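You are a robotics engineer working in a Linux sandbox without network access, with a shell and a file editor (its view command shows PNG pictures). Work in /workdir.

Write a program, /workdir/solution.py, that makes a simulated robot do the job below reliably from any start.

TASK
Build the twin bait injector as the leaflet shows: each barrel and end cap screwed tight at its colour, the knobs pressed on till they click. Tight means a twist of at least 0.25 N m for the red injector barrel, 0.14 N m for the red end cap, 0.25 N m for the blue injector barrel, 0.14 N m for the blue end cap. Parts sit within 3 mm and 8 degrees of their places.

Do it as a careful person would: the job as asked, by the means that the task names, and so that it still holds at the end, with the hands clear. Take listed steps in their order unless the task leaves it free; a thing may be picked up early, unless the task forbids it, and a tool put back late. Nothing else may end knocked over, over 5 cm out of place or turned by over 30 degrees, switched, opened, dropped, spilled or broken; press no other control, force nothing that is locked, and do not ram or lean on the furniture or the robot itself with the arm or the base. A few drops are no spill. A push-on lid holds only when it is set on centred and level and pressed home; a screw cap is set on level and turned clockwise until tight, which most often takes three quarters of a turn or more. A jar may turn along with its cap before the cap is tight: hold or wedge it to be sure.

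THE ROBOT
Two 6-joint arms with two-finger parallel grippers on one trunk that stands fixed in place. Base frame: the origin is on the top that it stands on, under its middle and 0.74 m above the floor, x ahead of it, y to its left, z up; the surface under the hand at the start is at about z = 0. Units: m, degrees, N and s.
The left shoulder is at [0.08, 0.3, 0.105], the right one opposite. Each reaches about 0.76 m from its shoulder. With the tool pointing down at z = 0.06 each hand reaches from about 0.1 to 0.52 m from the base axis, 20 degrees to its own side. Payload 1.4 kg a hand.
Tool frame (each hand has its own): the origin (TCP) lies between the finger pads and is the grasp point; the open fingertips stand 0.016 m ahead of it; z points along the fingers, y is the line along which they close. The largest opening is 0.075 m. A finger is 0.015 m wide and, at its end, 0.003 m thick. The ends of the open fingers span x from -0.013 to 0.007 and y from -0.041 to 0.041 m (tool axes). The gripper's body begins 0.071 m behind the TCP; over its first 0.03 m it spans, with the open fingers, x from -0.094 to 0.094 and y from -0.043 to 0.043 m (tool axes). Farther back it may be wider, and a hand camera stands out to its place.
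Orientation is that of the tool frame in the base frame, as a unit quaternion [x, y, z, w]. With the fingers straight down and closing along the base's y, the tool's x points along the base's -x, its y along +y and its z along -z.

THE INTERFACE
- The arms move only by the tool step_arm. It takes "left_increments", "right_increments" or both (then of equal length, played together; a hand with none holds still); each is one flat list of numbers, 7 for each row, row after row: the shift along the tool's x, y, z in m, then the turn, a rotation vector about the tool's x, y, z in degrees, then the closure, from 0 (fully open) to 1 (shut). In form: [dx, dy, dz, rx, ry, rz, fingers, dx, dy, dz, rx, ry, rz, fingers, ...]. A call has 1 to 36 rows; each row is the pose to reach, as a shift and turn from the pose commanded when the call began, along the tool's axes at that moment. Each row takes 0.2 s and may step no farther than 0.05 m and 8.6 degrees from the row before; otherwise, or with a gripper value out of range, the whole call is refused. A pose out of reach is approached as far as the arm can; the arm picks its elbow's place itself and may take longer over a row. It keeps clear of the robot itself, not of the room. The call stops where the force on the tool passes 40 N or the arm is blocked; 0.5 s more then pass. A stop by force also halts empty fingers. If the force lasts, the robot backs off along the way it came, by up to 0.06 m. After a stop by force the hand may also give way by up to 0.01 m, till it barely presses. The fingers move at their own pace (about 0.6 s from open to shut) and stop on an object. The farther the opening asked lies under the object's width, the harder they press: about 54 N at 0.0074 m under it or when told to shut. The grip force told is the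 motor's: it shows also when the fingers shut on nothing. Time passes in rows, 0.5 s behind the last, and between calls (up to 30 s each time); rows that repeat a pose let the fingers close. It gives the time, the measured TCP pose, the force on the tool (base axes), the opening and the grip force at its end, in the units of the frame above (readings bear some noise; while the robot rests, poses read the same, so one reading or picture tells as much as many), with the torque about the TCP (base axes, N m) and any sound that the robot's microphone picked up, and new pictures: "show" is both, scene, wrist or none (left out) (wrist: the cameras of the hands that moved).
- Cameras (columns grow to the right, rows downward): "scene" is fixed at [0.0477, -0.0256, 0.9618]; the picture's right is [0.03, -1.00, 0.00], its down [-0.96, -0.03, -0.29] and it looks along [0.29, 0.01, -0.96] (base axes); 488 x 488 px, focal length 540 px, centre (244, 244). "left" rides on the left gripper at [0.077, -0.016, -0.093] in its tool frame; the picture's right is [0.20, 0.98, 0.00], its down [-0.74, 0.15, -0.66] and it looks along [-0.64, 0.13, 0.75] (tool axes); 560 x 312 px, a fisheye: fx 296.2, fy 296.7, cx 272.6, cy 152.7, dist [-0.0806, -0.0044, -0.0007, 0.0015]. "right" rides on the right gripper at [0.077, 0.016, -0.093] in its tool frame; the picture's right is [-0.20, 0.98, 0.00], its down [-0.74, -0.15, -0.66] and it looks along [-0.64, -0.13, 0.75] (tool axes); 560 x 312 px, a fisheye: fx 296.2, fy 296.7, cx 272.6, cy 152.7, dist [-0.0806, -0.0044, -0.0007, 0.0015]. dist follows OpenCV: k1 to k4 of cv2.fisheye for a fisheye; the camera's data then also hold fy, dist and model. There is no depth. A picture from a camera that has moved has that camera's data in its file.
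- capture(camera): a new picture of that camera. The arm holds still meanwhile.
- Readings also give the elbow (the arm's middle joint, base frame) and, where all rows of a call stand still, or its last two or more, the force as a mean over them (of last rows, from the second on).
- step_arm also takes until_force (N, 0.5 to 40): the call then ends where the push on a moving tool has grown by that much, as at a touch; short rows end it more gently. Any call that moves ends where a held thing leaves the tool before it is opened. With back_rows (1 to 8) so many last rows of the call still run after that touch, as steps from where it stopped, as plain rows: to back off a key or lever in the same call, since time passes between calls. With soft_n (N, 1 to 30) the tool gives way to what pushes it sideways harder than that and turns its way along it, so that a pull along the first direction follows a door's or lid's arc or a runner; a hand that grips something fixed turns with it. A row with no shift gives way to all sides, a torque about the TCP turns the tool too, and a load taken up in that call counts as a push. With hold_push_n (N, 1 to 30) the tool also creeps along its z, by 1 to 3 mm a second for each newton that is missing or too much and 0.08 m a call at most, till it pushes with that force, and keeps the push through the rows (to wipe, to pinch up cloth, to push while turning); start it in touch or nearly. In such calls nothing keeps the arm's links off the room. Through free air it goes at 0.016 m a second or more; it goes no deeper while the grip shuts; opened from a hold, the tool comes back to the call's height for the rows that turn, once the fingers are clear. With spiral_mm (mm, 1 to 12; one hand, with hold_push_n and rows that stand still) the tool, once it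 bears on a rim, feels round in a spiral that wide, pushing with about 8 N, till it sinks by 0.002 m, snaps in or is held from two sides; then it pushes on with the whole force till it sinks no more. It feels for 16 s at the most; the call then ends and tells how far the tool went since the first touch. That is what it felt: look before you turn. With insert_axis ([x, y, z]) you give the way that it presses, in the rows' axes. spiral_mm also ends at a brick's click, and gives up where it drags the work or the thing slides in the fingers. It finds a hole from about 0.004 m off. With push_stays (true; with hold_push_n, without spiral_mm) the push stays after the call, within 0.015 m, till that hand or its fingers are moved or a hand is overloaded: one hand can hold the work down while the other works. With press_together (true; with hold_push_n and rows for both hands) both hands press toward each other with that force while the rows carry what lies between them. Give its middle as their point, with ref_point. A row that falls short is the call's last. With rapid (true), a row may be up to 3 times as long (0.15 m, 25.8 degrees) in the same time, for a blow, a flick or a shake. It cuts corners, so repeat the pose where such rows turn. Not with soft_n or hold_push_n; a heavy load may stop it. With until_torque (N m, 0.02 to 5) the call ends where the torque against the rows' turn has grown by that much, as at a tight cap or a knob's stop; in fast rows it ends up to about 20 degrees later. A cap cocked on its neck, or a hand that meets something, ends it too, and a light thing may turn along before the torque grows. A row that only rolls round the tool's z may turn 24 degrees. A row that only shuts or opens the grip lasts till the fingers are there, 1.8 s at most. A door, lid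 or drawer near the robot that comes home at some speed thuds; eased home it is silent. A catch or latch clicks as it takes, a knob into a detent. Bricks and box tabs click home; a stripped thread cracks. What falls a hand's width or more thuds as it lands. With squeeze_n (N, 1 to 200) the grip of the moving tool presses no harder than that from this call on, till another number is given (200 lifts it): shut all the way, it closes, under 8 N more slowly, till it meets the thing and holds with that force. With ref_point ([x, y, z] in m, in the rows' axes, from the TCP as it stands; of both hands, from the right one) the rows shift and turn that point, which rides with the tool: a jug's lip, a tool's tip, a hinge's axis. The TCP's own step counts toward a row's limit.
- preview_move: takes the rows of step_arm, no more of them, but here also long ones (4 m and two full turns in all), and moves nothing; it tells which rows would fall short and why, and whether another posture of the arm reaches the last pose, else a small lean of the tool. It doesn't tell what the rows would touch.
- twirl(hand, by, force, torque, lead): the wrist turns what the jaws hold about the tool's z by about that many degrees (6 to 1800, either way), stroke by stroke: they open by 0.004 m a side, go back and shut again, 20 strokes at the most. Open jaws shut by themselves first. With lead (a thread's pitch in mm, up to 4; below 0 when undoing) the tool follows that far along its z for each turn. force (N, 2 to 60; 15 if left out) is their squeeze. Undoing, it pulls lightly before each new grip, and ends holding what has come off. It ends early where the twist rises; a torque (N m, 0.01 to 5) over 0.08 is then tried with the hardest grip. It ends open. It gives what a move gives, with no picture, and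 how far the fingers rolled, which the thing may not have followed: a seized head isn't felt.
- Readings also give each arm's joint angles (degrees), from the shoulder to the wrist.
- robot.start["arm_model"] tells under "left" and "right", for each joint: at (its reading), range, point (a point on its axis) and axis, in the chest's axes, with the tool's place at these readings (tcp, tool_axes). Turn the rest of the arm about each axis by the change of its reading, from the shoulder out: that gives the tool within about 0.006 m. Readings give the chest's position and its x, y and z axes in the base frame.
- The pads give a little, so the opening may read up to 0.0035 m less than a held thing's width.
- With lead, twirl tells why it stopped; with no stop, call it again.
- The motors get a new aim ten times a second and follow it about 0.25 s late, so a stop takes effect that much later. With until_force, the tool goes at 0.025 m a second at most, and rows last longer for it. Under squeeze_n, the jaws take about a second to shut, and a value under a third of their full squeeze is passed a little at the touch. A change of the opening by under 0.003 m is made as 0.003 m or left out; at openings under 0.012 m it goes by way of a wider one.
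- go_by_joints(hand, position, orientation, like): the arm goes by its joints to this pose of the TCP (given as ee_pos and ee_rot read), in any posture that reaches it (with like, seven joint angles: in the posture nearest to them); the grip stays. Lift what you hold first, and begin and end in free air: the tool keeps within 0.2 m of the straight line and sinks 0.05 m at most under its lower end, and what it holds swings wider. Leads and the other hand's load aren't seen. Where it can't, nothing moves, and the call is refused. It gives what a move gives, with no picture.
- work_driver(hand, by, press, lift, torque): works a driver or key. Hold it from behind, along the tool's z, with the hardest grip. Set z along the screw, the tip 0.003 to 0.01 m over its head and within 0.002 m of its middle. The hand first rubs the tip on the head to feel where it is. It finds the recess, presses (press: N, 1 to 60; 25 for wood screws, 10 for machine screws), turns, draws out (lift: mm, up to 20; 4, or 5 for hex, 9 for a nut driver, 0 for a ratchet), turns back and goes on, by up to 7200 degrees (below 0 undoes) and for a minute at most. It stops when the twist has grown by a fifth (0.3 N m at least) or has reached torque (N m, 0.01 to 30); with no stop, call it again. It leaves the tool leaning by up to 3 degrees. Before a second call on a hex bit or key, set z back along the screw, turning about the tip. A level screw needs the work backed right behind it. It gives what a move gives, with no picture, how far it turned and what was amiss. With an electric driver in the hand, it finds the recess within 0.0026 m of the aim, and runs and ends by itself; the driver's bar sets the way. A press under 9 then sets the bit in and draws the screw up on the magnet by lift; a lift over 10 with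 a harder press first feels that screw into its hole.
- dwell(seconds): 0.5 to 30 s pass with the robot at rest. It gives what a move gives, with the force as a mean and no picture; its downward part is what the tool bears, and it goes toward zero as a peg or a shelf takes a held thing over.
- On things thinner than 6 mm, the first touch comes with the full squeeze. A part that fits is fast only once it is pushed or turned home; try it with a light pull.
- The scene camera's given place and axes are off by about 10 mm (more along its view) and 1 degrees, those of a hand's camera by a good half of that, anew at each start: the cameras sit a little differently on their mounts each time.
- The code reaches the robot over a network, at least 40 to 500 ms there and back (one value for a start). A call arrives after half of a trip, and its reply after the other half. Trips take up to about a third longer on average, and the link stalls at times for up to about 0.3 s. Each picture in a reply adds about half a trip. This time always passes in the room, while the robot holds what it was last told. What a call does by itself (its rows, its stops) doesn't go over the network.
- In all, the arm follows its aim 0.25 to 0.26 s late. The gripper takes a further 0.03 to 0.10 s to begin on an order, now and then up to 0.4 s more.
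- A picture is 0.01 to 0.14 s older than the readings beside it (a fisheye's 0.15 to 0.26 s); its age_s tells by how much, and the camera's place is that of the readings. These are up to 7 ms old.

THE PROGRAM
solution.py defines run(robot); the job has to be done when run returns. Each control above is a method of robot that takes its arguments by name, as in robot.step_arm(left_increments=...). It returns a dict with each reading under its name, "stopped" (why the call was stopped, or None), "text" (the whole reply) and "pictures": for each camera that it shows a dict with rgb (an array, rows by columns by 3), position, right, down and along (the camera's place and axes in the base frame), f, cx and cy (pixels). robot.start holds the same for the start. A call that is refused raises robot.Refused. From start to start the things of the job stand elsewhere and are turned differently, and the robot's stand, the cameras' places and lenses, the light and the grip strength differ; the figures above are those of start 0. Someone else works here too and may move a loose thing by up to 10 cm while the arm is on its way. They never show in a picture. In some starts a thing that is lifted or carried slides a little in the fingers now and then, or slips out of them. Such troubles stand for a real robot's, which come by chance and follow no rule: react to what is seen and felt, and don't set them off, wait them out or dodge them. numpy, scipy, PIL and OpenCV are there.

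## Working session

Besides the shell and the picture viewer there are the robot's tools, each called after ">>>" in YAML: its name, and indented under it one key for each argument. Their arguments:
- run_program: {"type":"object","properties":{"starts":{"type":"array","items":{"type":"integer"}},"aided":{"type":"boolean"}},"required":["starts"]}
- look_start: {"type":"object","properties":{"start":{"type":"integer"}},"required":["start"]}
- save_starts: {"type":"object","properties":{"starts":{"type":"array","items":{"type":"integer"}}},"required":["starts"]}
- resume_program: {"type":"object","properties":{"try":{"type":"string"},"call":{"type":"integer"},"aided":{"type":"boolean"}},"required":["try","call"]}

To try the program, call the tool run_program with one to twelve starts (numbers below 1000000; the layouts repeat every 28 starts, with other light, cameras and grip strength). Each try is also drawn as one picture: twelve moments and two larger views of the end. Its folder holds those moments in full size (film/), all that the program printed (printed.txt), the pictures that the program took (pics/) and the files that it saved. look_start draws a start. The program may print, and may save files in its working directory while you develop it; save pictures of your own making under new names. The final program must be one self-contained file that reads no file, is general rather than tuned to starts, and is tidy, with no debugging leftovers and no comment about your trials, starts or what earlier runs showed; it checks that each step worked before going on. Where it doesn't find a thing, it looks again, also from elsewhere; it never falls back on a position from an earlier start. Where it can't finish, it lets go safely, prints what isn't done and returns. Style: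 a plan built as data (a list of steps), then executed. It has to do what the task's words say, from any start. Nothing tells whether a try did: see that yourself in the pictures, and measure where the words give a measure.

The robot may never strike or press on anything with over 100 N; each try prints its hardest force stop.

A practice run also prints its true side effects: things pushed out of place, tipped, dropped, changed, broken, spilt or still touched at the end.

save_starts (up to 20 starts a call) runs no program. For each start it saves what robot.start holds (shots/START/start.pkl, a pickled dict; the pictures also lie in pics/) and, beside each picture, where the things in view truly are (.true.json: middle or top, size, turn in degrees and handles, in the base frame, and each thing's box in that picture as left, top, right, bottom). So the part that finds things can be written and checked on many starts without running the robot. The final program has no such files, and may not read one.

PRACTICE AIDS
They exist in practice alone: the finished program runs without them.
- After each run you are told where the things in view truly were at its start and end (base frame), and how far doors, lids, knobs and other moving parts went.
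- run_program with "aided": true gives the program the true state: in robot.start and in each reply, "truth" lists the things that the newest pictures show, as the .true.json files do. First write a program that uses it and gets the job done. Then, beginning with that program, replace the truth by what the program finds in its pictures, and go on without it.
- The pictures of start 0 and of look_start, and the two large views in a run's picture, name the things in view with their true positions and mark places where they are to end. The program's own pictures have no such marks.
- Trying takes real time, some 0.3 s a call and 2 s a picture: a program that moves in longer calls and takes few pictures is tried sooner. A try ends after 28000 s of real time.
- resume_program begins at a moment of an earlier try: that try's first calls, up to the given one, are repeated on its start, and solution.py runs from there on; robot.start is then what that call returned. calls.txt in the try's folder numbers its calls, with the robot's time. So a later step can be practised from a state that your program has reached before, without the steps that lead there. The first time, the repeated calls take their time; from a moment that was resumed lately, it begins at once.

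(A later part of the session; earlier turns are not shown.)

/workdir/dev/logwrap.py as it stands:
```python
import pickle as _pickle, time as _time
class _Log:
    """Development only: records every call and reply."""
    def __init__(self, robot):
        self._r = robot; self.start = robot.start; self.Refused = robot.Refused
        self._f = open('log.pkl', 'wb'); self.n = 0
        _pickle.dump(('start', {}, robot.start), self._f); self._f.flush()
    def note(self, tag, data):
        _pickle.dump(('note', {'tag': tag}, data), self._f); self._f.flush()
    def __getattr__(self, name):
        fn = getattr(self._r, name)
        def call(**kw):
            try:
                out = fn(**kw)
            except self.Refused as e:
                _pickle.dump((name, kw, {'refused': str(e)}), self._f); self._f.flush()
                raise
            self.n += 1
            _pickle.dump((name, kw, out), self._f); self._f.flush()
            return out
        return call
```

View /workdir/v/a.png

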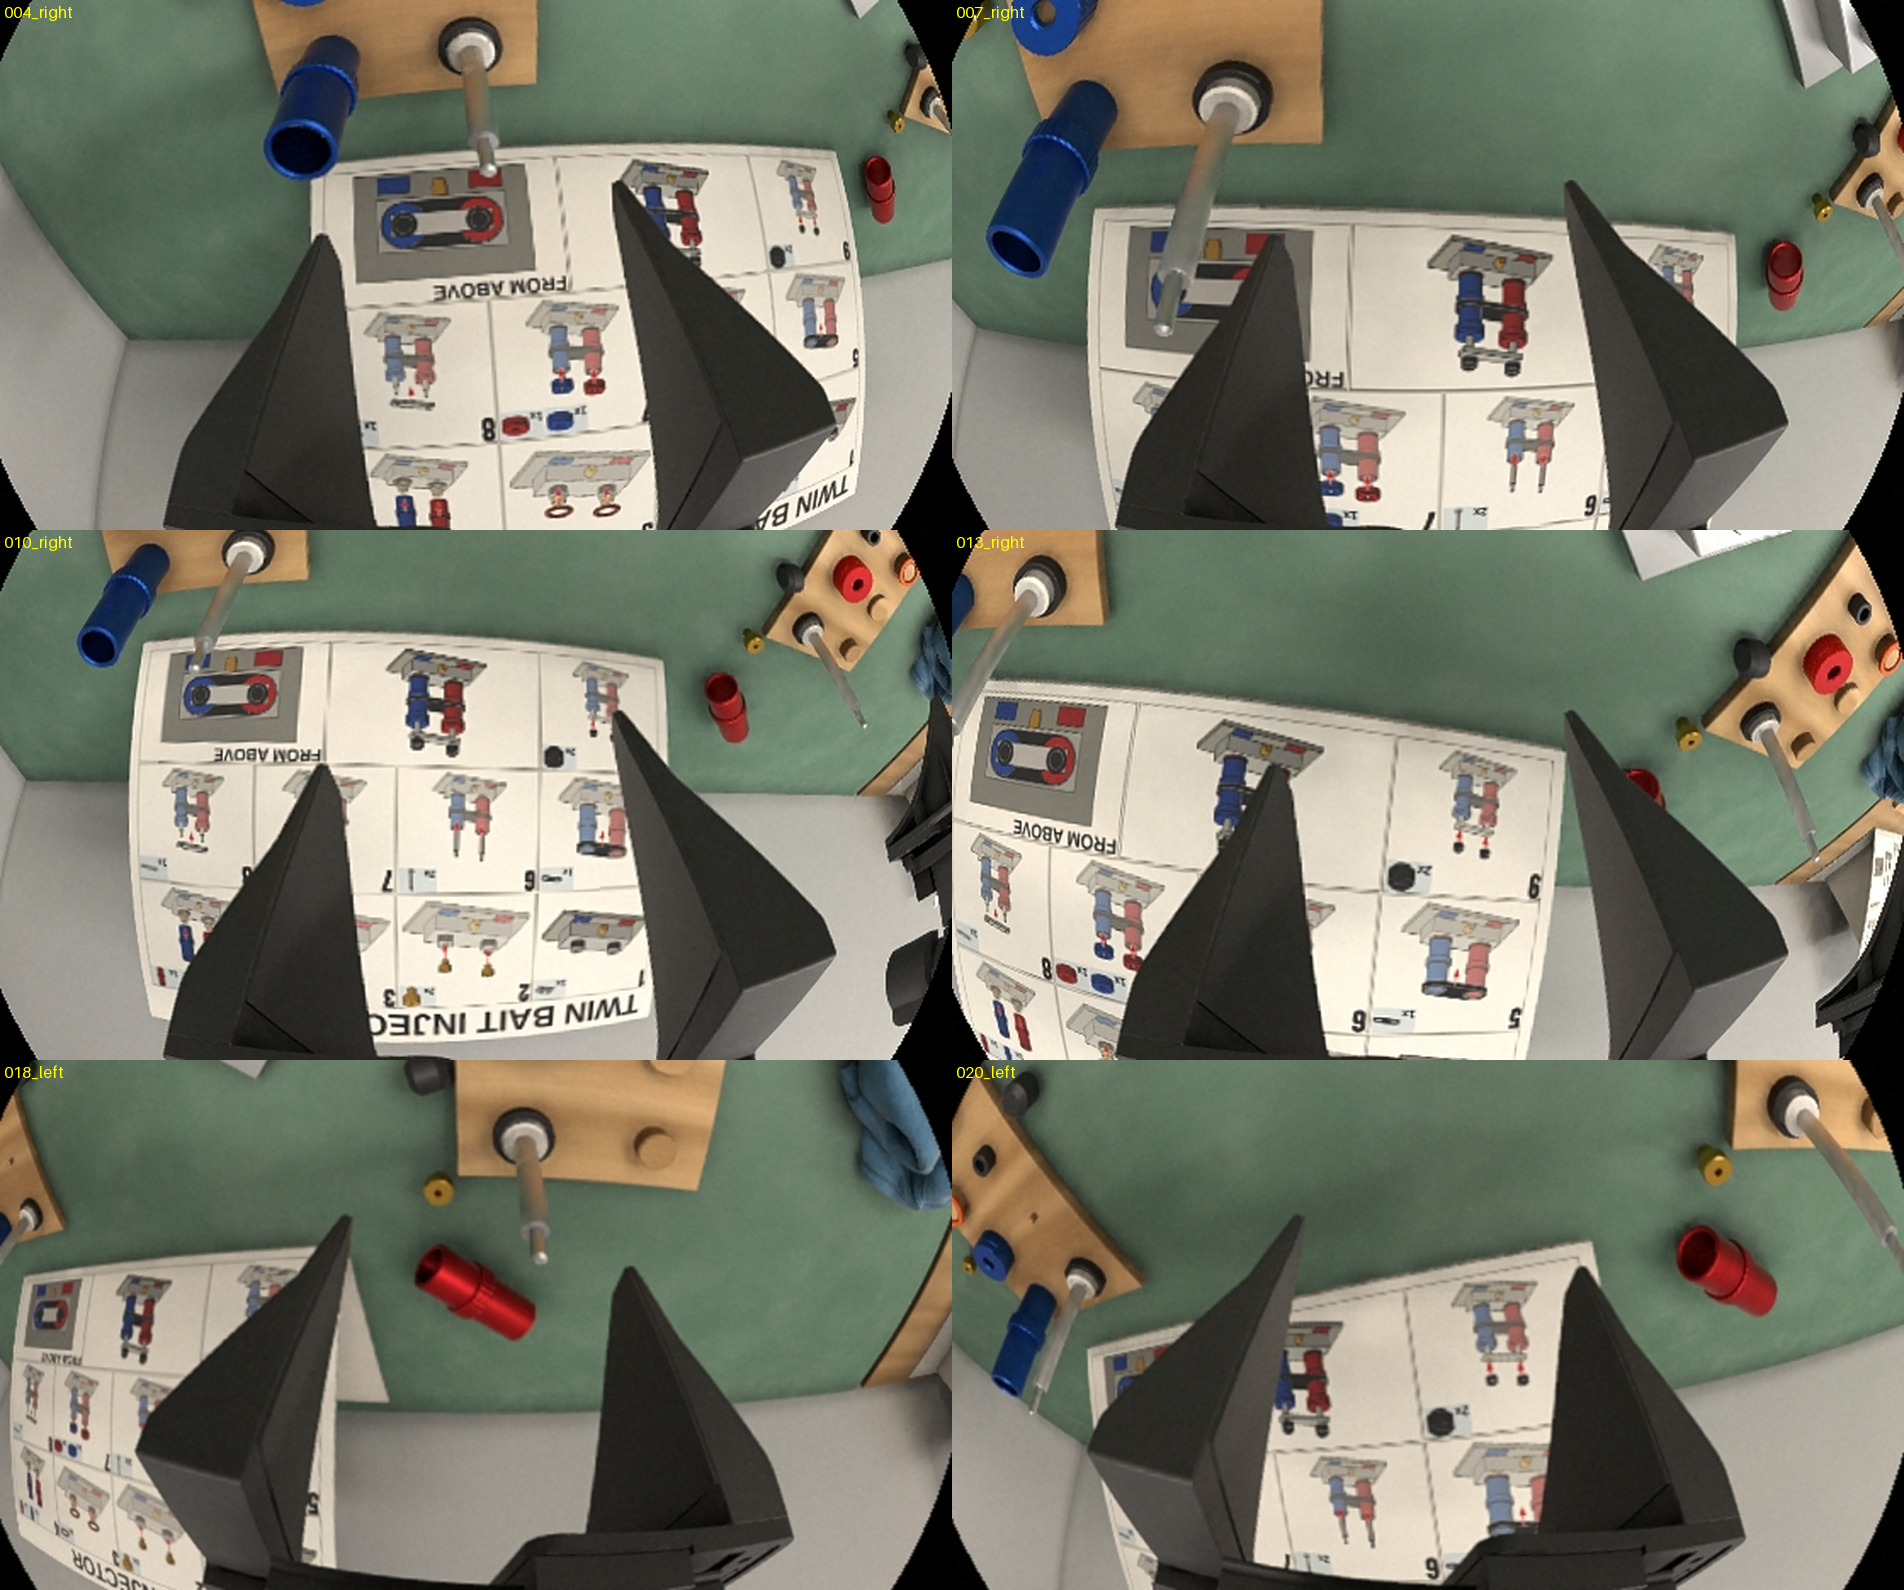

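View /workdir/v/b.png

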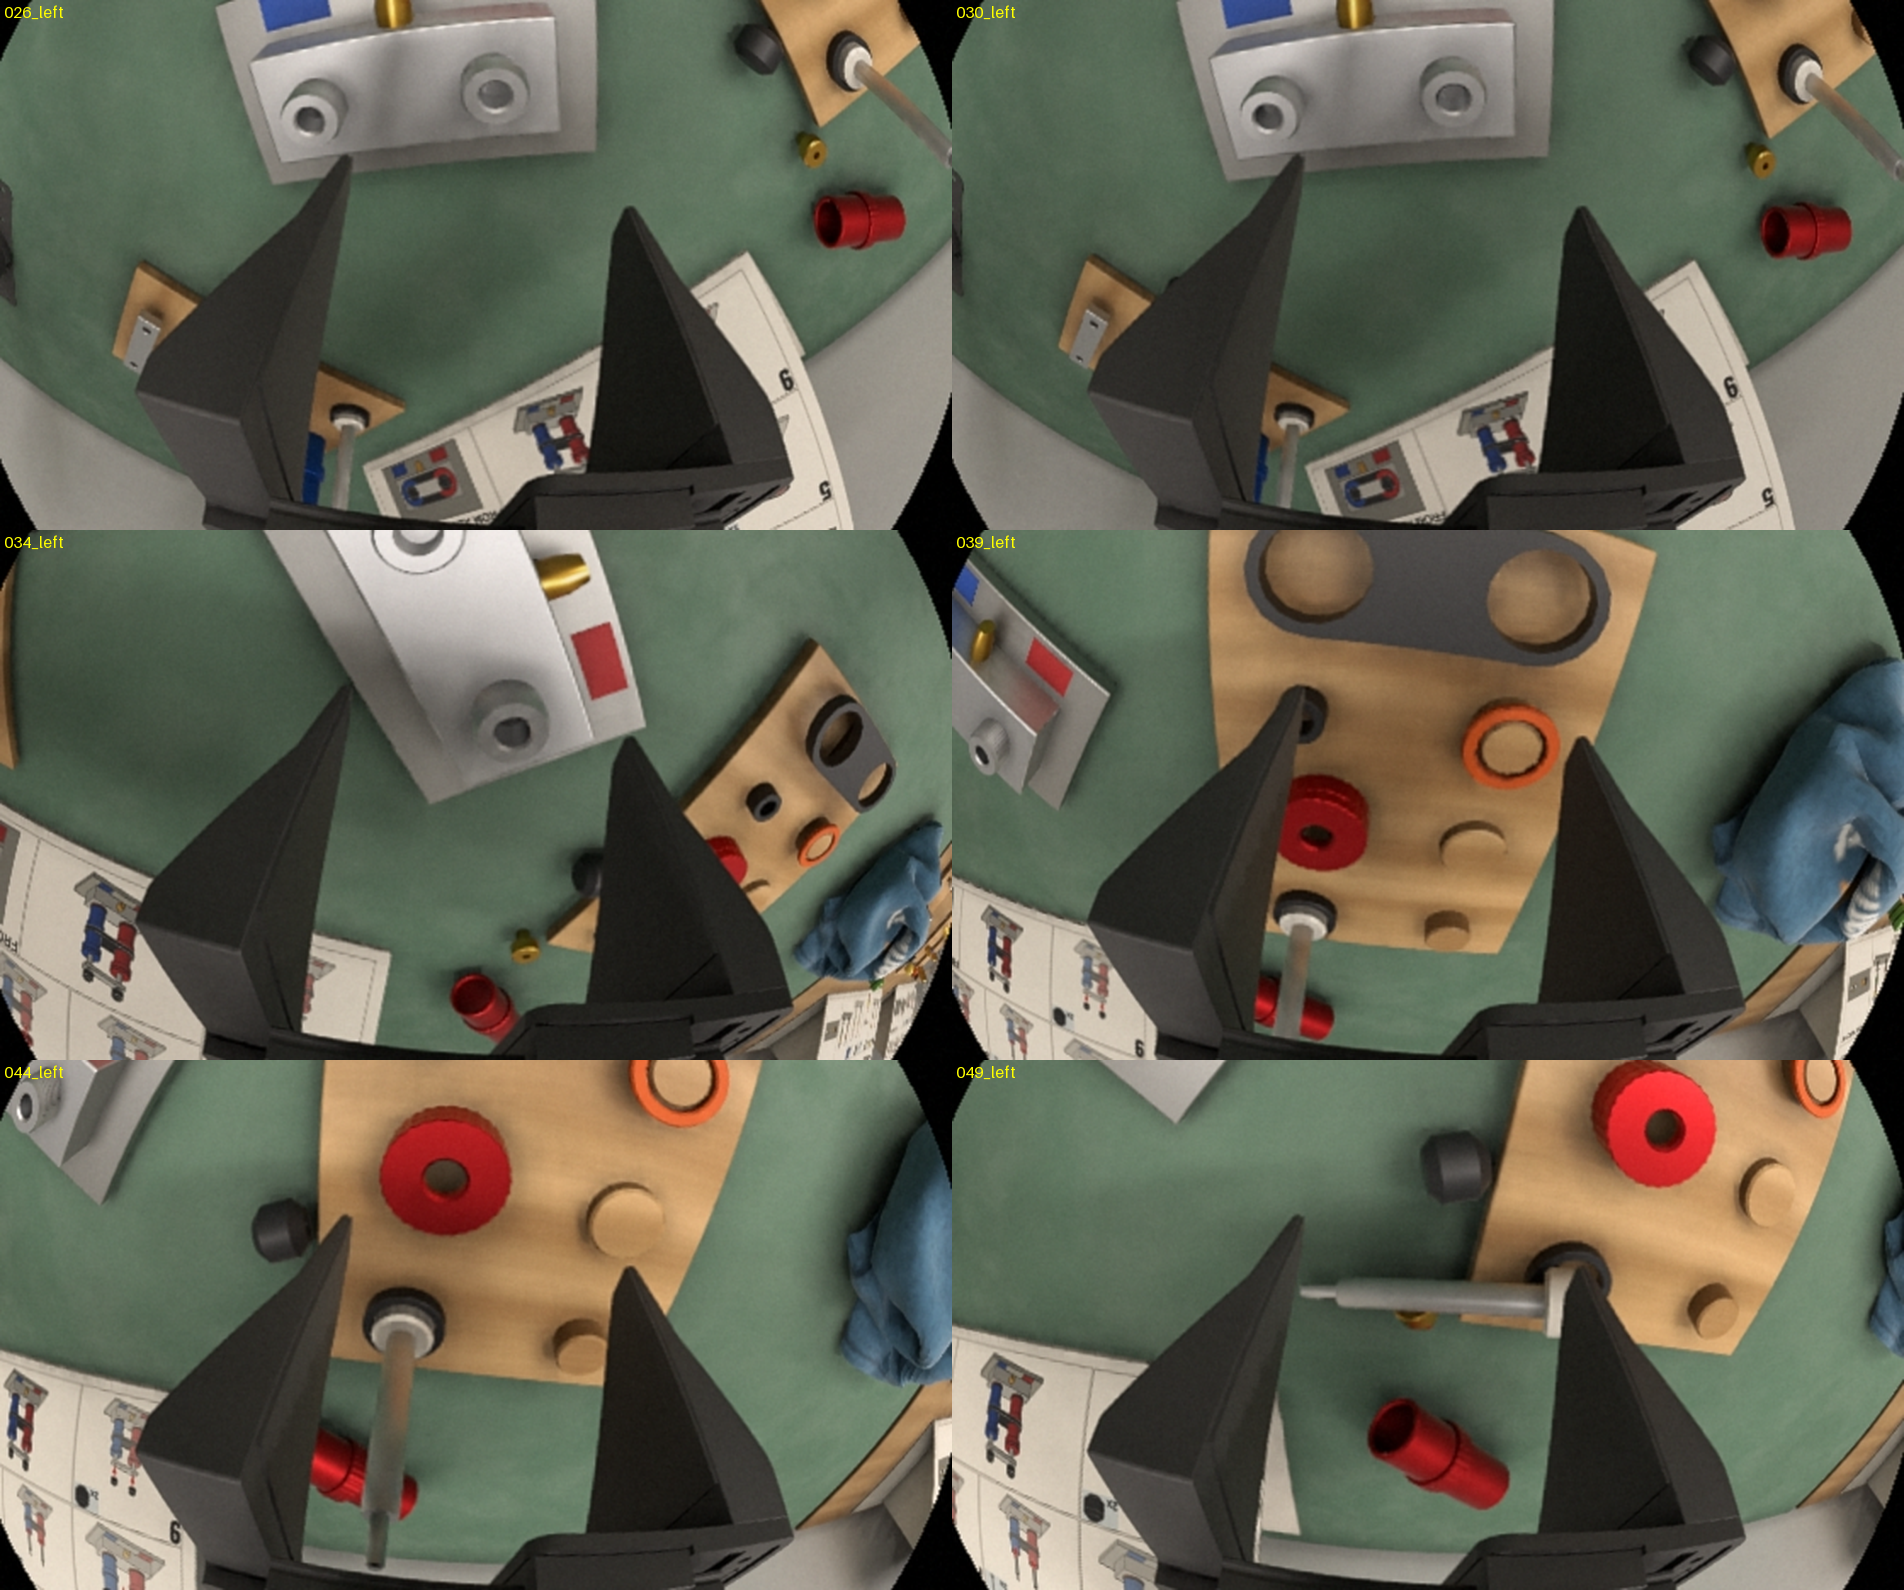

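View /workdir/v/c.png

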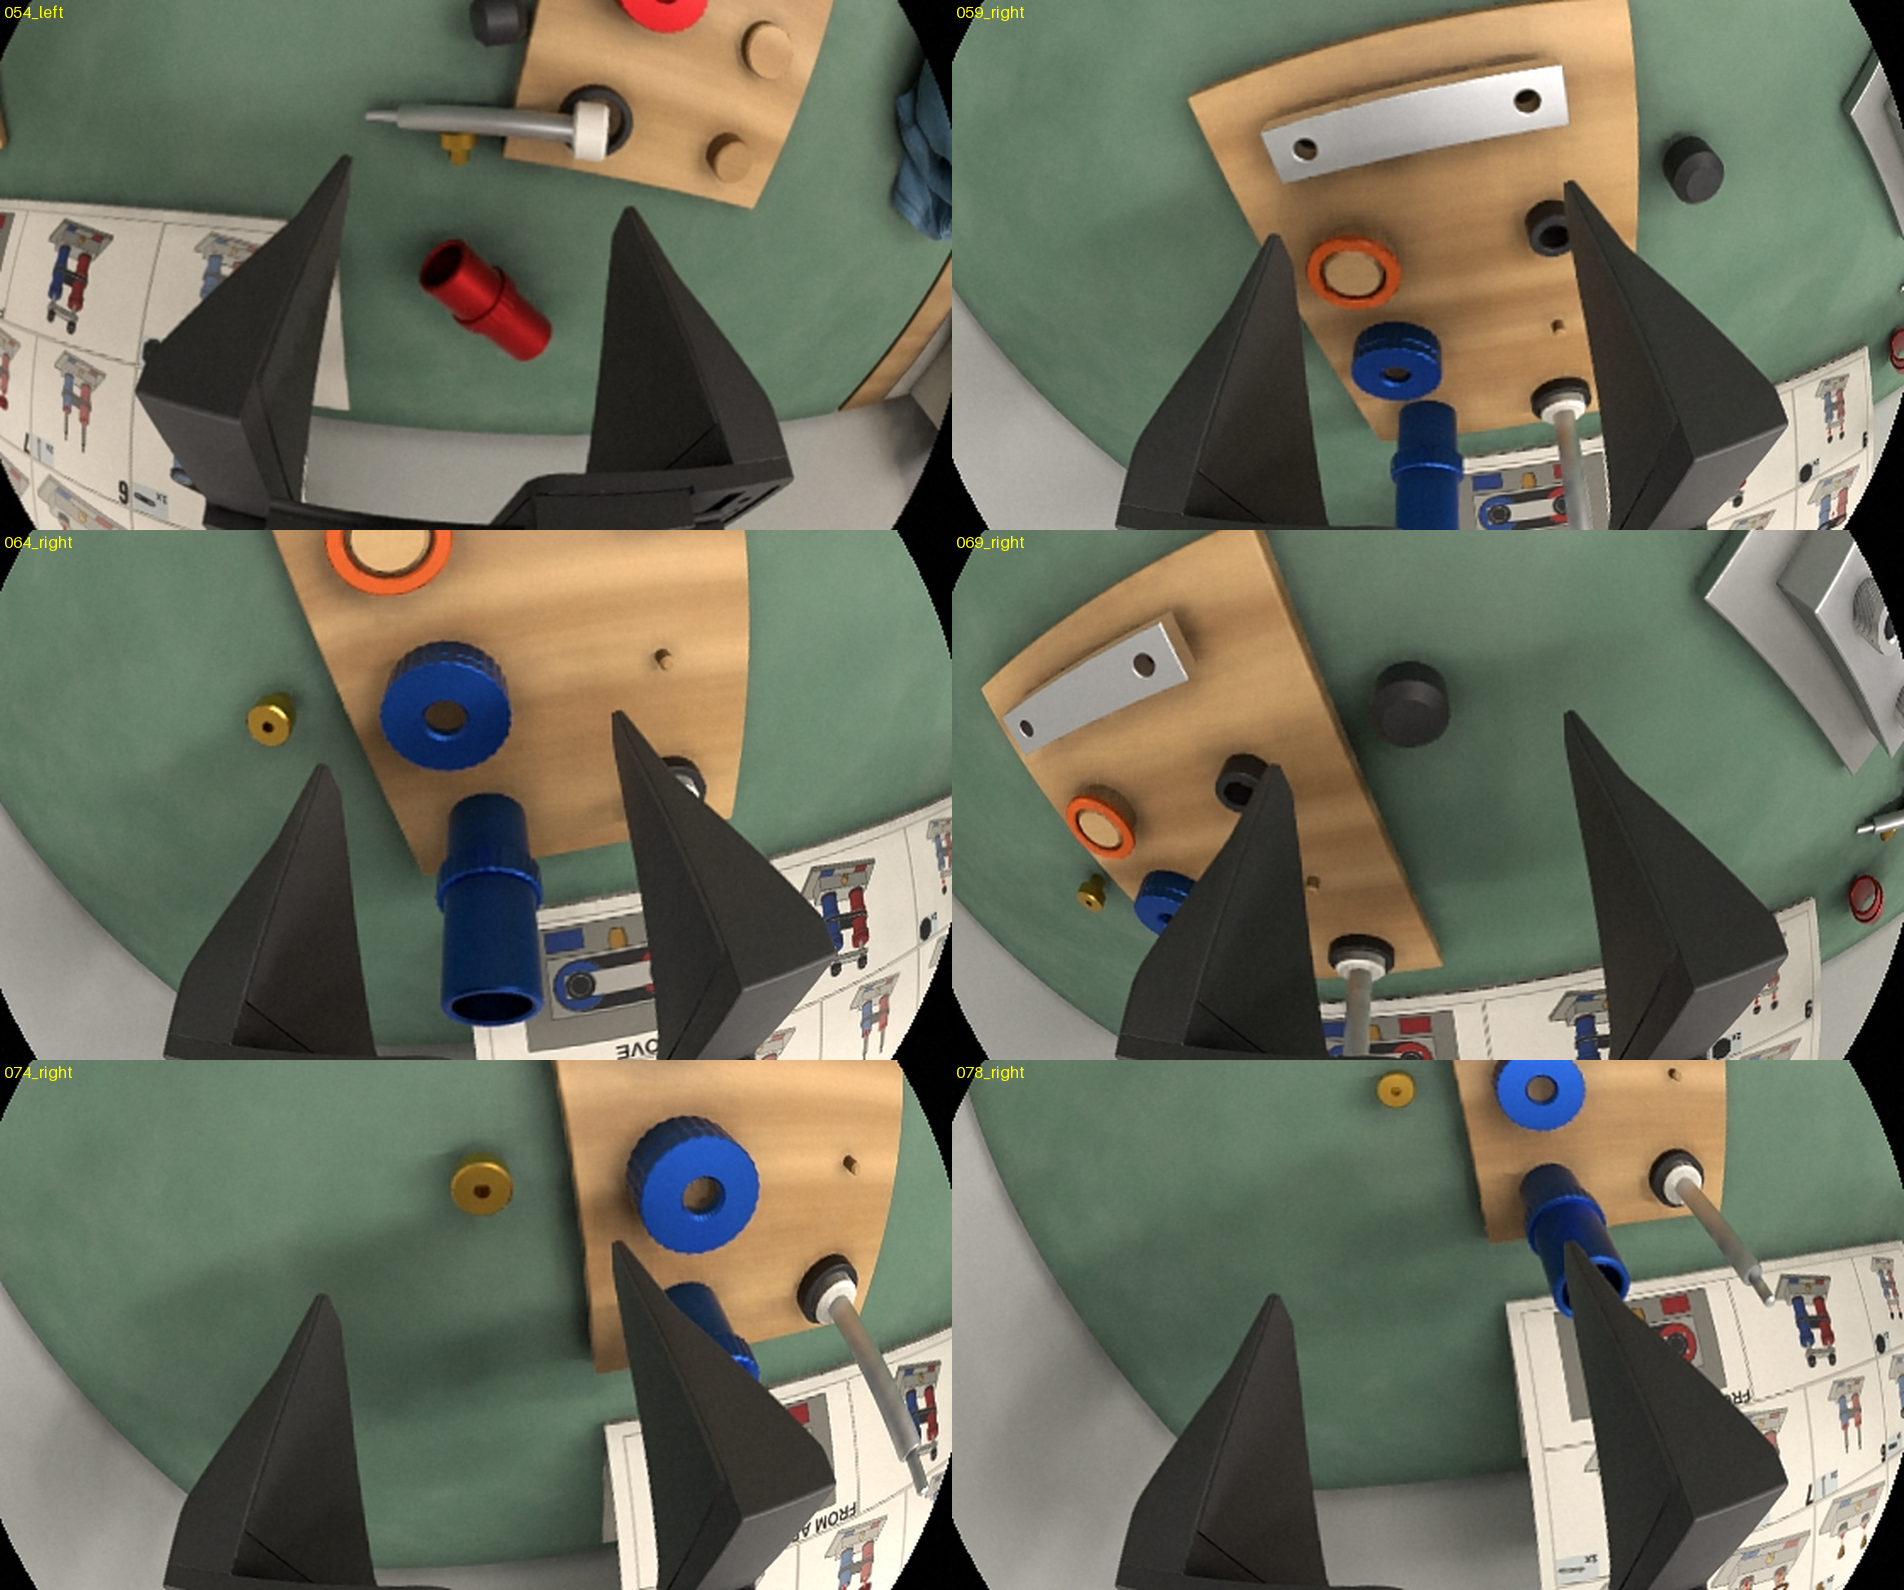

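```bash
cd /workdir; cat > dev/util.py <<'E'
import pickle, numpy as np, glob
from scipy.spatial.transform import Rotation as Rot
np.set_printoptions(precision=4, suppress=True, linewidth=200)
def load(run):
    if isinstance(run,int): run=glob.glob(f'/workdir/runs/{run:03d}_*')[0]
    out=[]
    with open(run+'/log.pkl','rb') as f:
        while True:
            try: out.append(pickle.load(f))
            except (EOFError,pickle.UnpicklingError): break
    return out
E
cat > /tmp/k.py <<'E'
import sys; sys.path.insert(0,'/workdir/dev')
from util import *
for s in (0,2,7):
  d=pickle.load(open(f'/workdir/shots/{s}/start.pkl','rb'))
  for h in ('left','right'):
    m=d['arm_model'][h]
    P=np.array(m['point']);A=np.array(m['axis']);at=np.array(m['at'])
    def fk(q):
        R=np.eye(3);t=np.zeros(3);PP=[];AA=[]
        for j in range(7):
            if j==2: continue
            PP.append(R@P[j]+t);AA.append(R@A[j])
            Rj=Rot.from_rotvec(A[j]/np.linalg.norm(A[j])*np.radians(q[j]-at[j])).as_matrix()
            t=R@(P[j]-Rj@P[j])+t;R=R@Rj
        return R@np.array(m['tcp'])+t, R@np.array(m['tool_axes']).T,np.array(PP),np.array(AA)
    p,R,PP,AA=fk([0,0,0,90,90,90,0])
    print(h,p,R.ravel(),'\n',PP.ravel(),'\n',AA.ravel()) if s==0 else print(h,p,R.ravel(),PP[3:].ravel())
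    if s==0:
      L=load(4); E=[]
      for n,kw,o in L:
        if n=='step_arm':
            p,R,_,_=fk(o[h+'_joint angles'])
            E.append(np.r_[(p+[0,0,.105]-o[h+'_ee_pos'])*1000,Rot.from_matrix(R@Rot.from_quat(o[h+'_ee_rot']).as_matrix().T).as_rotvec(degrees=True)])
      print(np.mean(E,0),np.std(E,0))
L=load(4)
for n,kw,o in L[:30]:
    if n=='step_arm': print(o['left_ee_pos'],o['left_ee_rot'],o['left_joint angles'],o['left_force'])
E
python3 /tmp/k.py
```

```text
left [0.281  0.3    0.0837] [-1.     -0.     -0.0002  0.0001  1.     -0.0001  0.0002 -0.0001 -1.    ] 
 [ 0.06    0.3    -0.0409  0.08    0.3    -0.      0.08    0.3     0.264   0.325   0.3     0.324   0.3645  0.3     0.25    0.3249  0.3     0.2147] 
 [ 0.      0.     -1.     -0.0001  1.      0.     -0.0001  1.      0.     -0.0001  1.      0.      1.      0.0001 -0.0001  0.0002  0.0001  1.    ]
[-0.0762 -0.0361 -0.0978 -0.0189  0.0323  0.0026] [0.1747 0.2334 0.2444 0.0577 0.0687 0.0531]
right [ 0.281  -0.3     0.0838] [-1.      0.0001 -0.0001  0.0001  1.      0.      0.      0.0001 -1.    ] 
 [ 0.06   -0.3    -0.0409  0.08   -0.3    -0.      0.08   -0.2999  0.264   0.325  -0.3     0.3241  0.3645 -0.3     0.25    0.325  -0.3     0.2148] 
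 [ 0.      0.      1.      0.      1.0001  0.      0.      1.0001 -0.      0.      1.0001 -0.     -1.      0.      0.0001 -0.0001  0.     -1.    ]
[-0.0418 -0.0616  0.0339 -0.0004  0.0072 -0.0382] [0.2086 0.2188 0.2343 0.0499 0.0547 0.0628]
left [0.281  0.3    0.0838] [-1.      0.0001  0.0001  0.      1.      0.     -0.0002 -0.     -1.    ] [0.325  0.3    0.3241 0.3645 0.3    0.2501 0.325  0.3    0.2148]
right [ 0.281  -0.3     0.0837] [-1.      0.      0.0001 -0.      1.     -0.     -0.      0.     -1.    ] [ 0.325  -0.2999  0.324   0.3645 -0.3     0.25    0.325  -0.3     0.2147]
left [0.281  0.2999 0.0837] [-1.  0. -0.  0.  1.  0.  0.  0. -1.] [0.325  0.2999 0.324  0.3645 0.3    0.2501 0.325  0.3    0.2147]
right [ 0.2809 -0.3     0.0837] [-1.     -0.0002 -0.     -0.0002  1.     -0.0001  0.0001 -0.     -1.    ] [ 0.3249 -0.2999  0.324   0.3645 -0.3     0.25    0.3249 -0.3     0.2147]
[0.3975, 0.2936, 0.118] [-0.001, 1.0, -0.006, -0.001] [0.6, 24.7, 0.0, 76.0, 79.4, 89.3, 0.8] [0.6, 0.0, 0.2]
[0.3786, 0.295, 0.1542] [-0.002, 1.0, -0.005, -0.008] [0.5, 21.8, 0.0, 72.1, 87.0, 89.3, 0.7] [-0.4, -1.1, -1.7]
[0.3777, 0.2952, 0.1546] [-0.002, 1.0, -0.005, -0.01] [0.5, 21.7, 0.0, 72.1, 87.3, 89.4, 0.7] [0.8, -0.9, -0.7]
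[0.3777, 0.2952, 0.1548] [-0.002, 1.0, -0.005, -0.009] [0.5, 21.7, 0.0, 72.0, 87.3, 89.4, 0.7] [-0.7, -0.1, 0.5]
[0.3778, 0.2953, 0.155] [-0.002, 1.0, -0.005, -0.009] [0.5, 21.7, 0.0, 72.0, 87.3, 89.4, 0.7] [0.7, 0.0, -1.1]
[0.3779, 0.2953, 0.1553] [-0.002, 1.0, -0.005, -0.008] [0.5, 21.7, 0.0, 72.0, 87.3, 89.4, 0.7] [0.3, 0.2, -1.2]
[0.378, 0.2954, 0.1555] [-0.002, 1.0, -0.005, -0.008] [0.4, 21.7, 0.0, 71.9, 87.3, 89.4, 0.7] [0.9, 0.5, -1.0]
[0.3781, 0.2954, 0.1557] [-0.002, 1.0, -0.004, -0.007] [0.4, 21.6, 0.0, 71.9, 87.3, 89.4, 0.7] [-0.1, 0.8, -1.1]
[0.3781, 0.2954, 0.1558] [-0.002, 1.0, -0.004, -0.007] [0.4, 21.6, 0.0, 71.9, 87.3, 89.4, 0.7] [0.1, -0.2, -1.1]
[0.4066, 0.2093, 0.1773] [0.083, 0.995, -0.015, 0.059] [13.8, 25.2, 0.0, 60.8, 87.1, 89.3, 4.3] [-5.2, 1.7, -3.0]
[0.4121, 0.0539, 0.1209] [0.215, 0.97, -0.028, 0.11] [34.7, 34.5, 0.0, 59.6, 73.0, 91.8, 9.5] [-3.9, 2.4, -2.6]
[0.3601, 0.0419, 0.197] [0.216, 0.967, -0.022, 0.131] [41.1, 28.7, 0.0, 50.7, 86.1, 94.8, 15.2] [0.1, -0.1, -1.8]
[0.3577, 0.0689, 0.21] [0.189, 0.973, -0.02, 0.13] [38.1, 24.8, 0.0, 53.3, 87.5, 94.7, 15.5] [3.0, -3.5, 2.1]
[0.3552, 0.0685, 0.2077] [0.207, 0.97, -0.022, 0.124] [38.2, 24.8, 0.0, 53.9, 87.5, 93.9, 13.7] [3.7, -2.6, 2.3]
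[0.3221, 0.0671, 0.1163] [0.45, 0.892, -0.004, 0.027] [43.1, 24.3, 0.0, 76.6, 75.9, 90.4, -10.5] [-0.3, 0.8, 1.0]
[0.3211, 0.0673, 0.1181] [0.443, 0.896, -0.004, 0.024] [43.1, 24.7, 0.0, 75.7, 77.0, 90.3, -9.5] [-1.9, 2.5, -1.9]
[0.3207, 0.067, 0.1181] [0.439, 0.898, -0.005, 0.023] [43.1, 24.7, 0.0, 75.7, 77.0, 90.3, -9.0] [-2.4, 2.2, -1.3]
[0.3149, 0.0621, 0.1532] [0.174, 0.985, -0.004, 0.012] [40.6, 26.4, 0.0, 65.1, 87.1, 90.3, 20.5] [-3.3, 2.9, -2.9]
[0.3201, 0.0623, 0.0792] [-0.162, 0.986, 0.018, -0.014] [36.7, 25.9, 0.0, 83.3, 73.3, 90.2, 55.3] [3.1, -3.2, 1.1]
[0.3243, 0.0613, 0.1525] [-0.098, 0.995, -0.004, 0.006] [36.9, 25.4, 0.0, 66.9, 86.9, 90.2, 48.2] [-1.3, 0.6, -1.6]
```

```bash
cd /workdir; cat > dev/kin0.py <<'E'
import numpy as np, time, os
from scipy.spatial.transform import Rotation as Rot
np.set_printoptions(precision=4, suppress=True, linewidth=200)
DOWN = np.diag([-1., 1., -1.])
def rz(a): return Rot.from_euler('z', a, degrees=True).as_matrix()
def ry(a): return Rot.from_euler('y', a, degrees=True).as_matrix()
def rx(a): return Rot.from_euler('x', a, degrees=True).as_matrix()
SIDE = {'left': 1., 'right': -1.}
LO = np.array([-140, -88, 2, -88, -88, -118.]); HI = np.array([140, 118, 175, 88, 88, 118.])
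def fk(h, q):
    A = rz(q[0]); p = np.array([0.06, 0.3 * SIDE[h], 0.105]) + A @ [0.02, 0, 0]
    A = A @ ry(q[1]); p = p + A @ [0, 0, 0.264]
    A = A @ ry(q[2] - 90); p = p + A @ [0.245, 0, 0.06]
    A = A @ ry(q[3] - 90); p = p + A @ [0, 0, -0.074]
    A = A @ rx(q[4]) @ rz(q[5]); p = p + A @ [-0.044, 0, -0.1663]
    return p, A @ DOWN
def ik(h, p, R):
    W = np.array(p) + R @ [-0.044, 0, -0.1663] - [0.06, 0.3 * SIDE[h], 0.105]
    phi = np.degrees(np.arctan2(W[1], W[0]))
    pitch, a5, a6 = Rot.from_matrix(rz(-phi) @ R @ DOWN).as_euler('YXZ', degrees=True)
    x = np.hypot(W[0], W[1]) - 0.02 + 0.074 * np.sin(np.radians(pitch)); z = W[2] + 0.074 * np.cos(np.radians(pitch))
    l1, l2 = 0.264, np.hypot(0.245, 0.06)
    c = (x * x + z * z - l1 * l1 - l2 * l2) / (2 * l1 * l2)
    if abs(c) > 1: return None
    e = np.arccos(c)
    q2 = np.degrees(np.arctan2(x, z) - np.arctan2(l2 * np.sin(e), l1 + l2 * c))
    q3 = np.degrees(e) + 90 - np.degrees(np.arctan2(0.245, 0.06))
    return np.array([phi, q2, q3, pitch + 180 - q2 - q3, a5, a6])
def ok(q, m=1.5): return q is not None and (q > LO + m).all() and (q < HI - m).all()
def qread(h, o):
    a = o[h + '_joint angles']; s = SIDE[h]
    return np.array([-s * a[0], a[1], a[3], a[4], s * (a[5] - 90), s * a[6]])
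class Ex:
    def __init__(s, robot):
        s.r = robot; s.last = robot.start; s.g = {'left': 0., 'right': 0.}
        s.qc = {h: qread(h, s.last) for h in SIDE}
    def pose(s, h):
        return np.array(s.last[h + '_ee_pos']), Rot.from_quat(s.last[h + '_ee_rot']).as_matrix()
    def q(s, h): return ik(h, *s.pose(h))
    def rows(s, h, poses, g=None, **kw):
        if g is not None: s.g[h] = g
        p0, R0 = fk(h, s.qc[h])
        rows = [list(R0.T @ (p - p0)) + list(Rot.from_matrix(R0.T @ R).as_rotvec(degrees=True)) + [s.g[h]] for p, R in poses]
        s.last = s.r.step_arm(**{h + '_increments': [float(v) for r in rows for v in r]}, **kw)
        s.qc[h] = ik(h, *poses[-1])
        if s.last['stopped']: print('STOP', s.last['stopped']); s.qc[h] = s.q(h)
        for k in s.last:
            if 'reach' in k: print(k, s.last[k])
        if hasattr(s.r, 'note'): s.r.note('qc', (h, s.qc[h].copy()))
    def goq(s, h, q, hold=0, **kw):
        q0 = s.qc[h]; n = 1
        while True:
            P = [fk(h, q0 + (q - q0) * k / n) for k in range(n + 1)]
            if all(np.linalg.norm(a[0] - b[0]) < 0.04 and Rot.from_matrix(a[1].T @ b[1]).magnitude() < np.radians(8) for a, b in zip(P, P[1:])): break
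            n += 1
        s.rows(h, P[1:] + [P[-1]] * hold, **kw)
    def go(s, h, p, R, **kw):
        q = ik(h, p, R)
        if not ok(q): print('unreachable', p, q); return False
        s.goq(h, q, **kw); return True
    def line(s, h, p, R=None, step=0.01, hold=0, **kw):
        p0, R0 = fk(h, s.qc[h]); R = R0 if R is None else R; p = np.array(p)
        v = Rot.from_matrix(R0.T @ R).as_rotvec()
        n = max(1, int(np.ceil(max(np.linalg.norm(p - p0) / step, np.linalg.norm(v) / 0.14))))
        P = [(p0 + (p - p0) * k / n, R0 @ Rot.from_rotvec(v * k / n).as_matrix()) for k in range(1, n + 1)]
        s.rows(h, P + [P[-1]] * hold, **kw)
    def sync(s, h, q):
        p, R = fk(h, q)
        s.last = s.r.go_by_joints(hand=h, position=[float(v) for v in p], orientation=[float(v) for v in Rot.from_matrix(R).as_quat()])
        s.qc[h] = np.array(q, float)
        if hasattr(s.r, 'note'): s.r.note('qc', (h, s.qc[h].copy()))
    def cap(s, h):
        return s.r.capture(camera=h)
    def thing(s, name, side=None):
        L = [t for t in s.last['truth'] if t['name'] == name and (side is None or (t['centre'][1] > 0) == (side == 'left'))]
        return L[0]
E
cat > dev/e2.py <<'E'
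def run(robot):
    robot = _Log(robot); e = Ex(robot)
    for h in SIDE:
        print(e.q(h), qread(h, e.last))
        e.goq(h, np.array([0, 10, 70, 75, 0, 0.]))
    h = 'left'
    q0 = np.array([-20, 15, 72, 75, 0, 0.])
    e.sync(h, q0); print(e.last['text'])
    print('sync', e.q(h) - q0)
    for k in range(3):
        e.last = robot.dwell(seconds=2); print('dwell', e.q(h) - q0)
    for sgn in (1, -1, 1):
        for k in range(12):
            e.goq(h, e.qc[h] + sgn * 0.25)
            print(sgn, np.round(e.qc[h] - q0, 2), np.round(e.q(h) - e.qc[h], 2), e.last[h + '_force'], e.last[h + '_ft_torque'], e.last['time'])
    for k in range(4):
        e.last = robot.dwell(seconds=5); print('dwell', np.round(e.q(h) - e.qc[h], 2))
    rng = np.random.default_rng(0)
    for k in range(24):
        d = rng.uniform(-1, 1, 6) * (8 if k < 10 else 2)
        old = e.qc[h]
        e.goq(h, q0 + d)
        print(np.round(e.qc[h] - old, 2), np.round(e.q(h) - e.qc[h], 2), e.last[h + '_force'])
    # the gripper seen from the other hand
    e.go('right', [0.3, -0.1, 0.25], rx(75) @ DOWN)
    for q6 in (0, -45, -90, 45):
        e.go('left', [0.3, 0.1, 0.17], rz(q6 - 40) @ ry(-5) @ DOWN)
        e.cap('right'); e.cap('scene')
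E
cat dev/logwrap.py dev/kin0.py dev/e2.py > solution.py; python3 - <<'E'
exec(open('/workdir/dev/kin0.py').read())
q=np.array([10,20,70,60,15,30.]); print(ik('left',*fk('left',q)))
print(ik('right',[0.3, -0.1, 0.25], rx(75) @ DOWN))
for q6 in (0, -45, -90, 45): print(ik('left',[0.3, 0.1, 0.17], rz(q6 - 40) @ ry(-5) @ DOWN))
E
```

```text
[10. 20. 70. 60. 15. 30.]
[  7.8917  -4.1479 110.0465  46.97    73.0929 -28.172 ]
[-39.8223  15.0974  76.4569  83.4457  -0.0155  -0.1771]
[-43.3816  13.5888  78.3366  84.3325  -3.3185 -41.51  ]
[-45.1722   9.9378  82.7463  86.864   -4.9796 -84.8082]
[-36.2552  13.6134  78.3063  84.3173   3.2947  41.1469]
```

>>> run_program:
  starts: [24]

```text
start 24: the program ran to its end; ended at 113 s after 82 calls; force stops 0; side effects: none; picture: runs/005_start24/film.png
truly, at the start (base frame, m): blending block middle [0.288, 0.044, 0.024], turned -152.0 degrees; nozzle insert middle [0.24, 0.371, 0.01], turned -84.0 degrees; seal ring middle [0.274, 0.301, 0.023], turned -90.0 degrees; plunger rod middle [0.397, 0.225, 0.067], turned -90.0 degrees; barrel brace middle [0.217, 0.264, 0.024], turned -90.0 degrees; nozzle insert middle [0.31, -0.145, 0.01], turned 46.0 degrees; seal ring middle [0.236, -0.294, 0.023], turned -86.0 degrees; plunger rod middle [0.354, -0.21, 0.067], turned -86.0 degrees; link bar middle [0.177, -0.259, 0.024], turned -86.0 degrees; red injector barrel middle [0.397, 0.301, 0.055], turned -90.0 degrees; red end cap middle [0.313, 0.367, 0.008], turned 126.0 degrees; push knob middle [0.342, 0.266, 0.023], turned 98.0 degrees; blue injector barrel middle [0.38, -0.304, 0.031], turned -167.0 degrees; blue end cap middle [0.312, -0.34, 0.015], turned -160.0 degrees; push knob middle [0.249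, -0.124, 0.012], turned 174.0 degrees; injector parts board middle [0.309, 0.263, 0.012], turned -90.0 degrees
truly, at the end (base frame, m): blending block middle [0.288, 0.044, 0.024], turned -152.0 degrees; nozzle insert middle [0.24, 0.371, 0.01], turned -84.0 degrees; seal ring middle [0.274, 0.301, 0.023], turned -90.0 degrees; plunger rod middle [0.397, 0.225, 0.067], turned -90.0 degrees; barrel brace middle [0.217, 0.264, 0.024], turned -90.0 degrees; nozzle insert middle [0.31, -0.145, 0.01], turned 46.0 degrees; seal ring middle [0.236, -0.294, 0.023], turned -86.0 degrees; plunger rod middle [0.354, -0.21, 0.067], turned -86.0 degrees; link bar middle [0.177, -0.259, 0.024], turned -86.0 degrees; red injector barrel middle [0.397, 0.301, 0.055], turned -90.0 degrees; red end cap middle [0.313, 0.367, 0.008], turned 126.0 degrees; push knob middle [0.342, 0.266, 0.023], turned 98.0 degrees; blue injector barrel middle [0.38, -0.304, 0.031], turned -167.0 degrees; blue end cap middle [0.312, -0.34, 0.015], turned -160.0 degrees; push knob middle [0.249, -0.124, 0.012], turned 174.0 degrees; injector parts board middle [0.309, 0.263, 0.012], turned -90.0 degrees
34]
dwell [-0.38 -0.88 -0.53 -0.58 -0.58 -0.29]
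dwell [-0.33 -0.85 -0.5  -0.53 -0.61 -0.33]
dwell [-0.28 -0.81 -0.45 -0.52 -0.64 -0.38]
[ -0.81  -6.68 -10.34 -10.74   2.01   3.6 ] [ 0.32  0.67  0.68  1.44 -0.84 -0.72] [0.9, 0.8, -2.4]
[ -0.49   7.36   8.04  14.7    0.04 -14.56] [ 0.37 -0.79 -1.2  -1.04 -0.51  1.38] [0.0, 0.5, 1.1]
[  4.01 -11.13   2.98 -12.15   0.76   8.62] [-0.28  1.06 -1.    1.78 -0.79 -1.24] [3.5, -1.2, 3.0]
[ -8.92   6.23 -11.22  -0.82  -3.08   1.69] [ 0.22 -0.77  1.11  0.85  0.78 -0.37] [-4.1, 2.8, -3.7]
[ 5.05 -0.62 15.5  13.7   0.24  0.05] [-0.44 -0.07 -0.68 -1.15  0.59 -0.47] [1.2, -0.1, 1.5]
[  1.17   0.08 -13.79  -4.15  -2.56  -5.44] [-0.14 -0.31  1.09  1.    0.76  0.89] [-1.5, -0.2, -1.7]
[-3.24  8.01 12.78 -5.82  0.74  0.19] [ 0.18 -0.88 -0.16  0.97 -0.17  0.06] [1.0, -0.3, 0.8]
[ 1.74 -8.83 -8.68  8.52 -5.51  4.82] [-0.16  0.76  0.82 -1.68  1.16 -1.24] [-0.7, 0.2, -1.0]
[ -8.16   7.92   6.33 -10.41  10.39  -9.03] [ 0.4  -0.87 -0.82  1.97 -1.84  1.48] [-1.1, 0.4, 1.2]
[  4.03 -10.92  -5.39   8.91 -10.33  -0.1 ] [-0.39  0.3   1.12 -1.82  1.71  0.62] [-1.2, 0.2, -0.7]
[ 2.24  4.39 -0.84 -4.42  3.5   7.86] [-0.13 -0.7   1.21  1.14 -0.79 -1.19] [-4.7, 0.6, -3.8]
[-0.82  2.97  1.1  -1.9   1.32  1.02] [ 0.34 -0.69 -0.19  1.32 -1.04 -0.7 ] [0.0, 1.2, -0.9]
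[ 0.96  0.05  0.54  1.28 -0.04  0.27] [-0.38 -0.63 -0.65 -0.52 -0.43 -0.49] [0.6, 0.0, 1.2]
[ 2.03 -1.98  1.03  0.29 -0.36 -0.84] [-0.18  1.16 -0.98 -0.81 -0.18  0.25] [3.0, -1.2, 1.9]
[-2.14  1.1  -0.19  1.74 -1.66 -0.23] [ 0.35  0.23 -0.81 -0.96  0.93  0.44] [1.1, -0.4, 1.1]
[ 2.05  0.93 -2.79 -0.27  3.47  0.91] [-0.37 -0.82  1.22 -0.22 -1.12 -0.48] [-4.2, 1.2, -2.0]
[-3.11  0.02  3.5  -0.17 -2.   -2.9 ] [ 0.04 -0.75 -0.63  0.03  0.72  0.98] [1.6, 0.0, 1.1]
[ 2.61 -0.2  -2.5  -1.13 -0.15  2.79] [-0.42 -0.46  0.55  1.22  0.81 -0.83] [-3.3, 1.8, -2.4]
[-3.05 -0.77  1.39 -2.04  1.11 -3.66] [ 0.2   0.29 -1.17  1.67 -0.42  1.2 ] [1.3, -0.8, 1.1]
[ 2.87 -0.88  1.26  0.15  0.49  0.2 ] [-0.45  0.96 -1.23  0.78 -0.56  0.39] [2.3, -0.2, 1.9]
[-1.65 -0.33  0.15  1.98 -2.33  0.7 ] [ 0.41  1.23 -1.06 -0.87  1.22 -0.23] [4.7, -1.6, 1.9]
[ 2.18 -0.82 -3.37 -1.1   1.31  1.25] [-0.23  1.67 -0.35  0.65 -0.37 -0.69] [0.7, -0.6, 0.4]
[-0.31  1.34  0.66  0.5   0.93  0.29] [ 0.06 -0.01 -0.97  0.15 -0.98 -0.78] [1.7, -0.4, 1.5]
[ 0.6  -0.76  1.06  0.72  0.12 -1.92] [-0.25  0.67 -0.8  -0.58 -0.7   0.7 ] [2.8, -1.1, 1.9]
unreachable [0.3, 0.1, 0.17] [-45.1722   9.9378  82.7463  86.864   -4.9796 -84.8082]
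```

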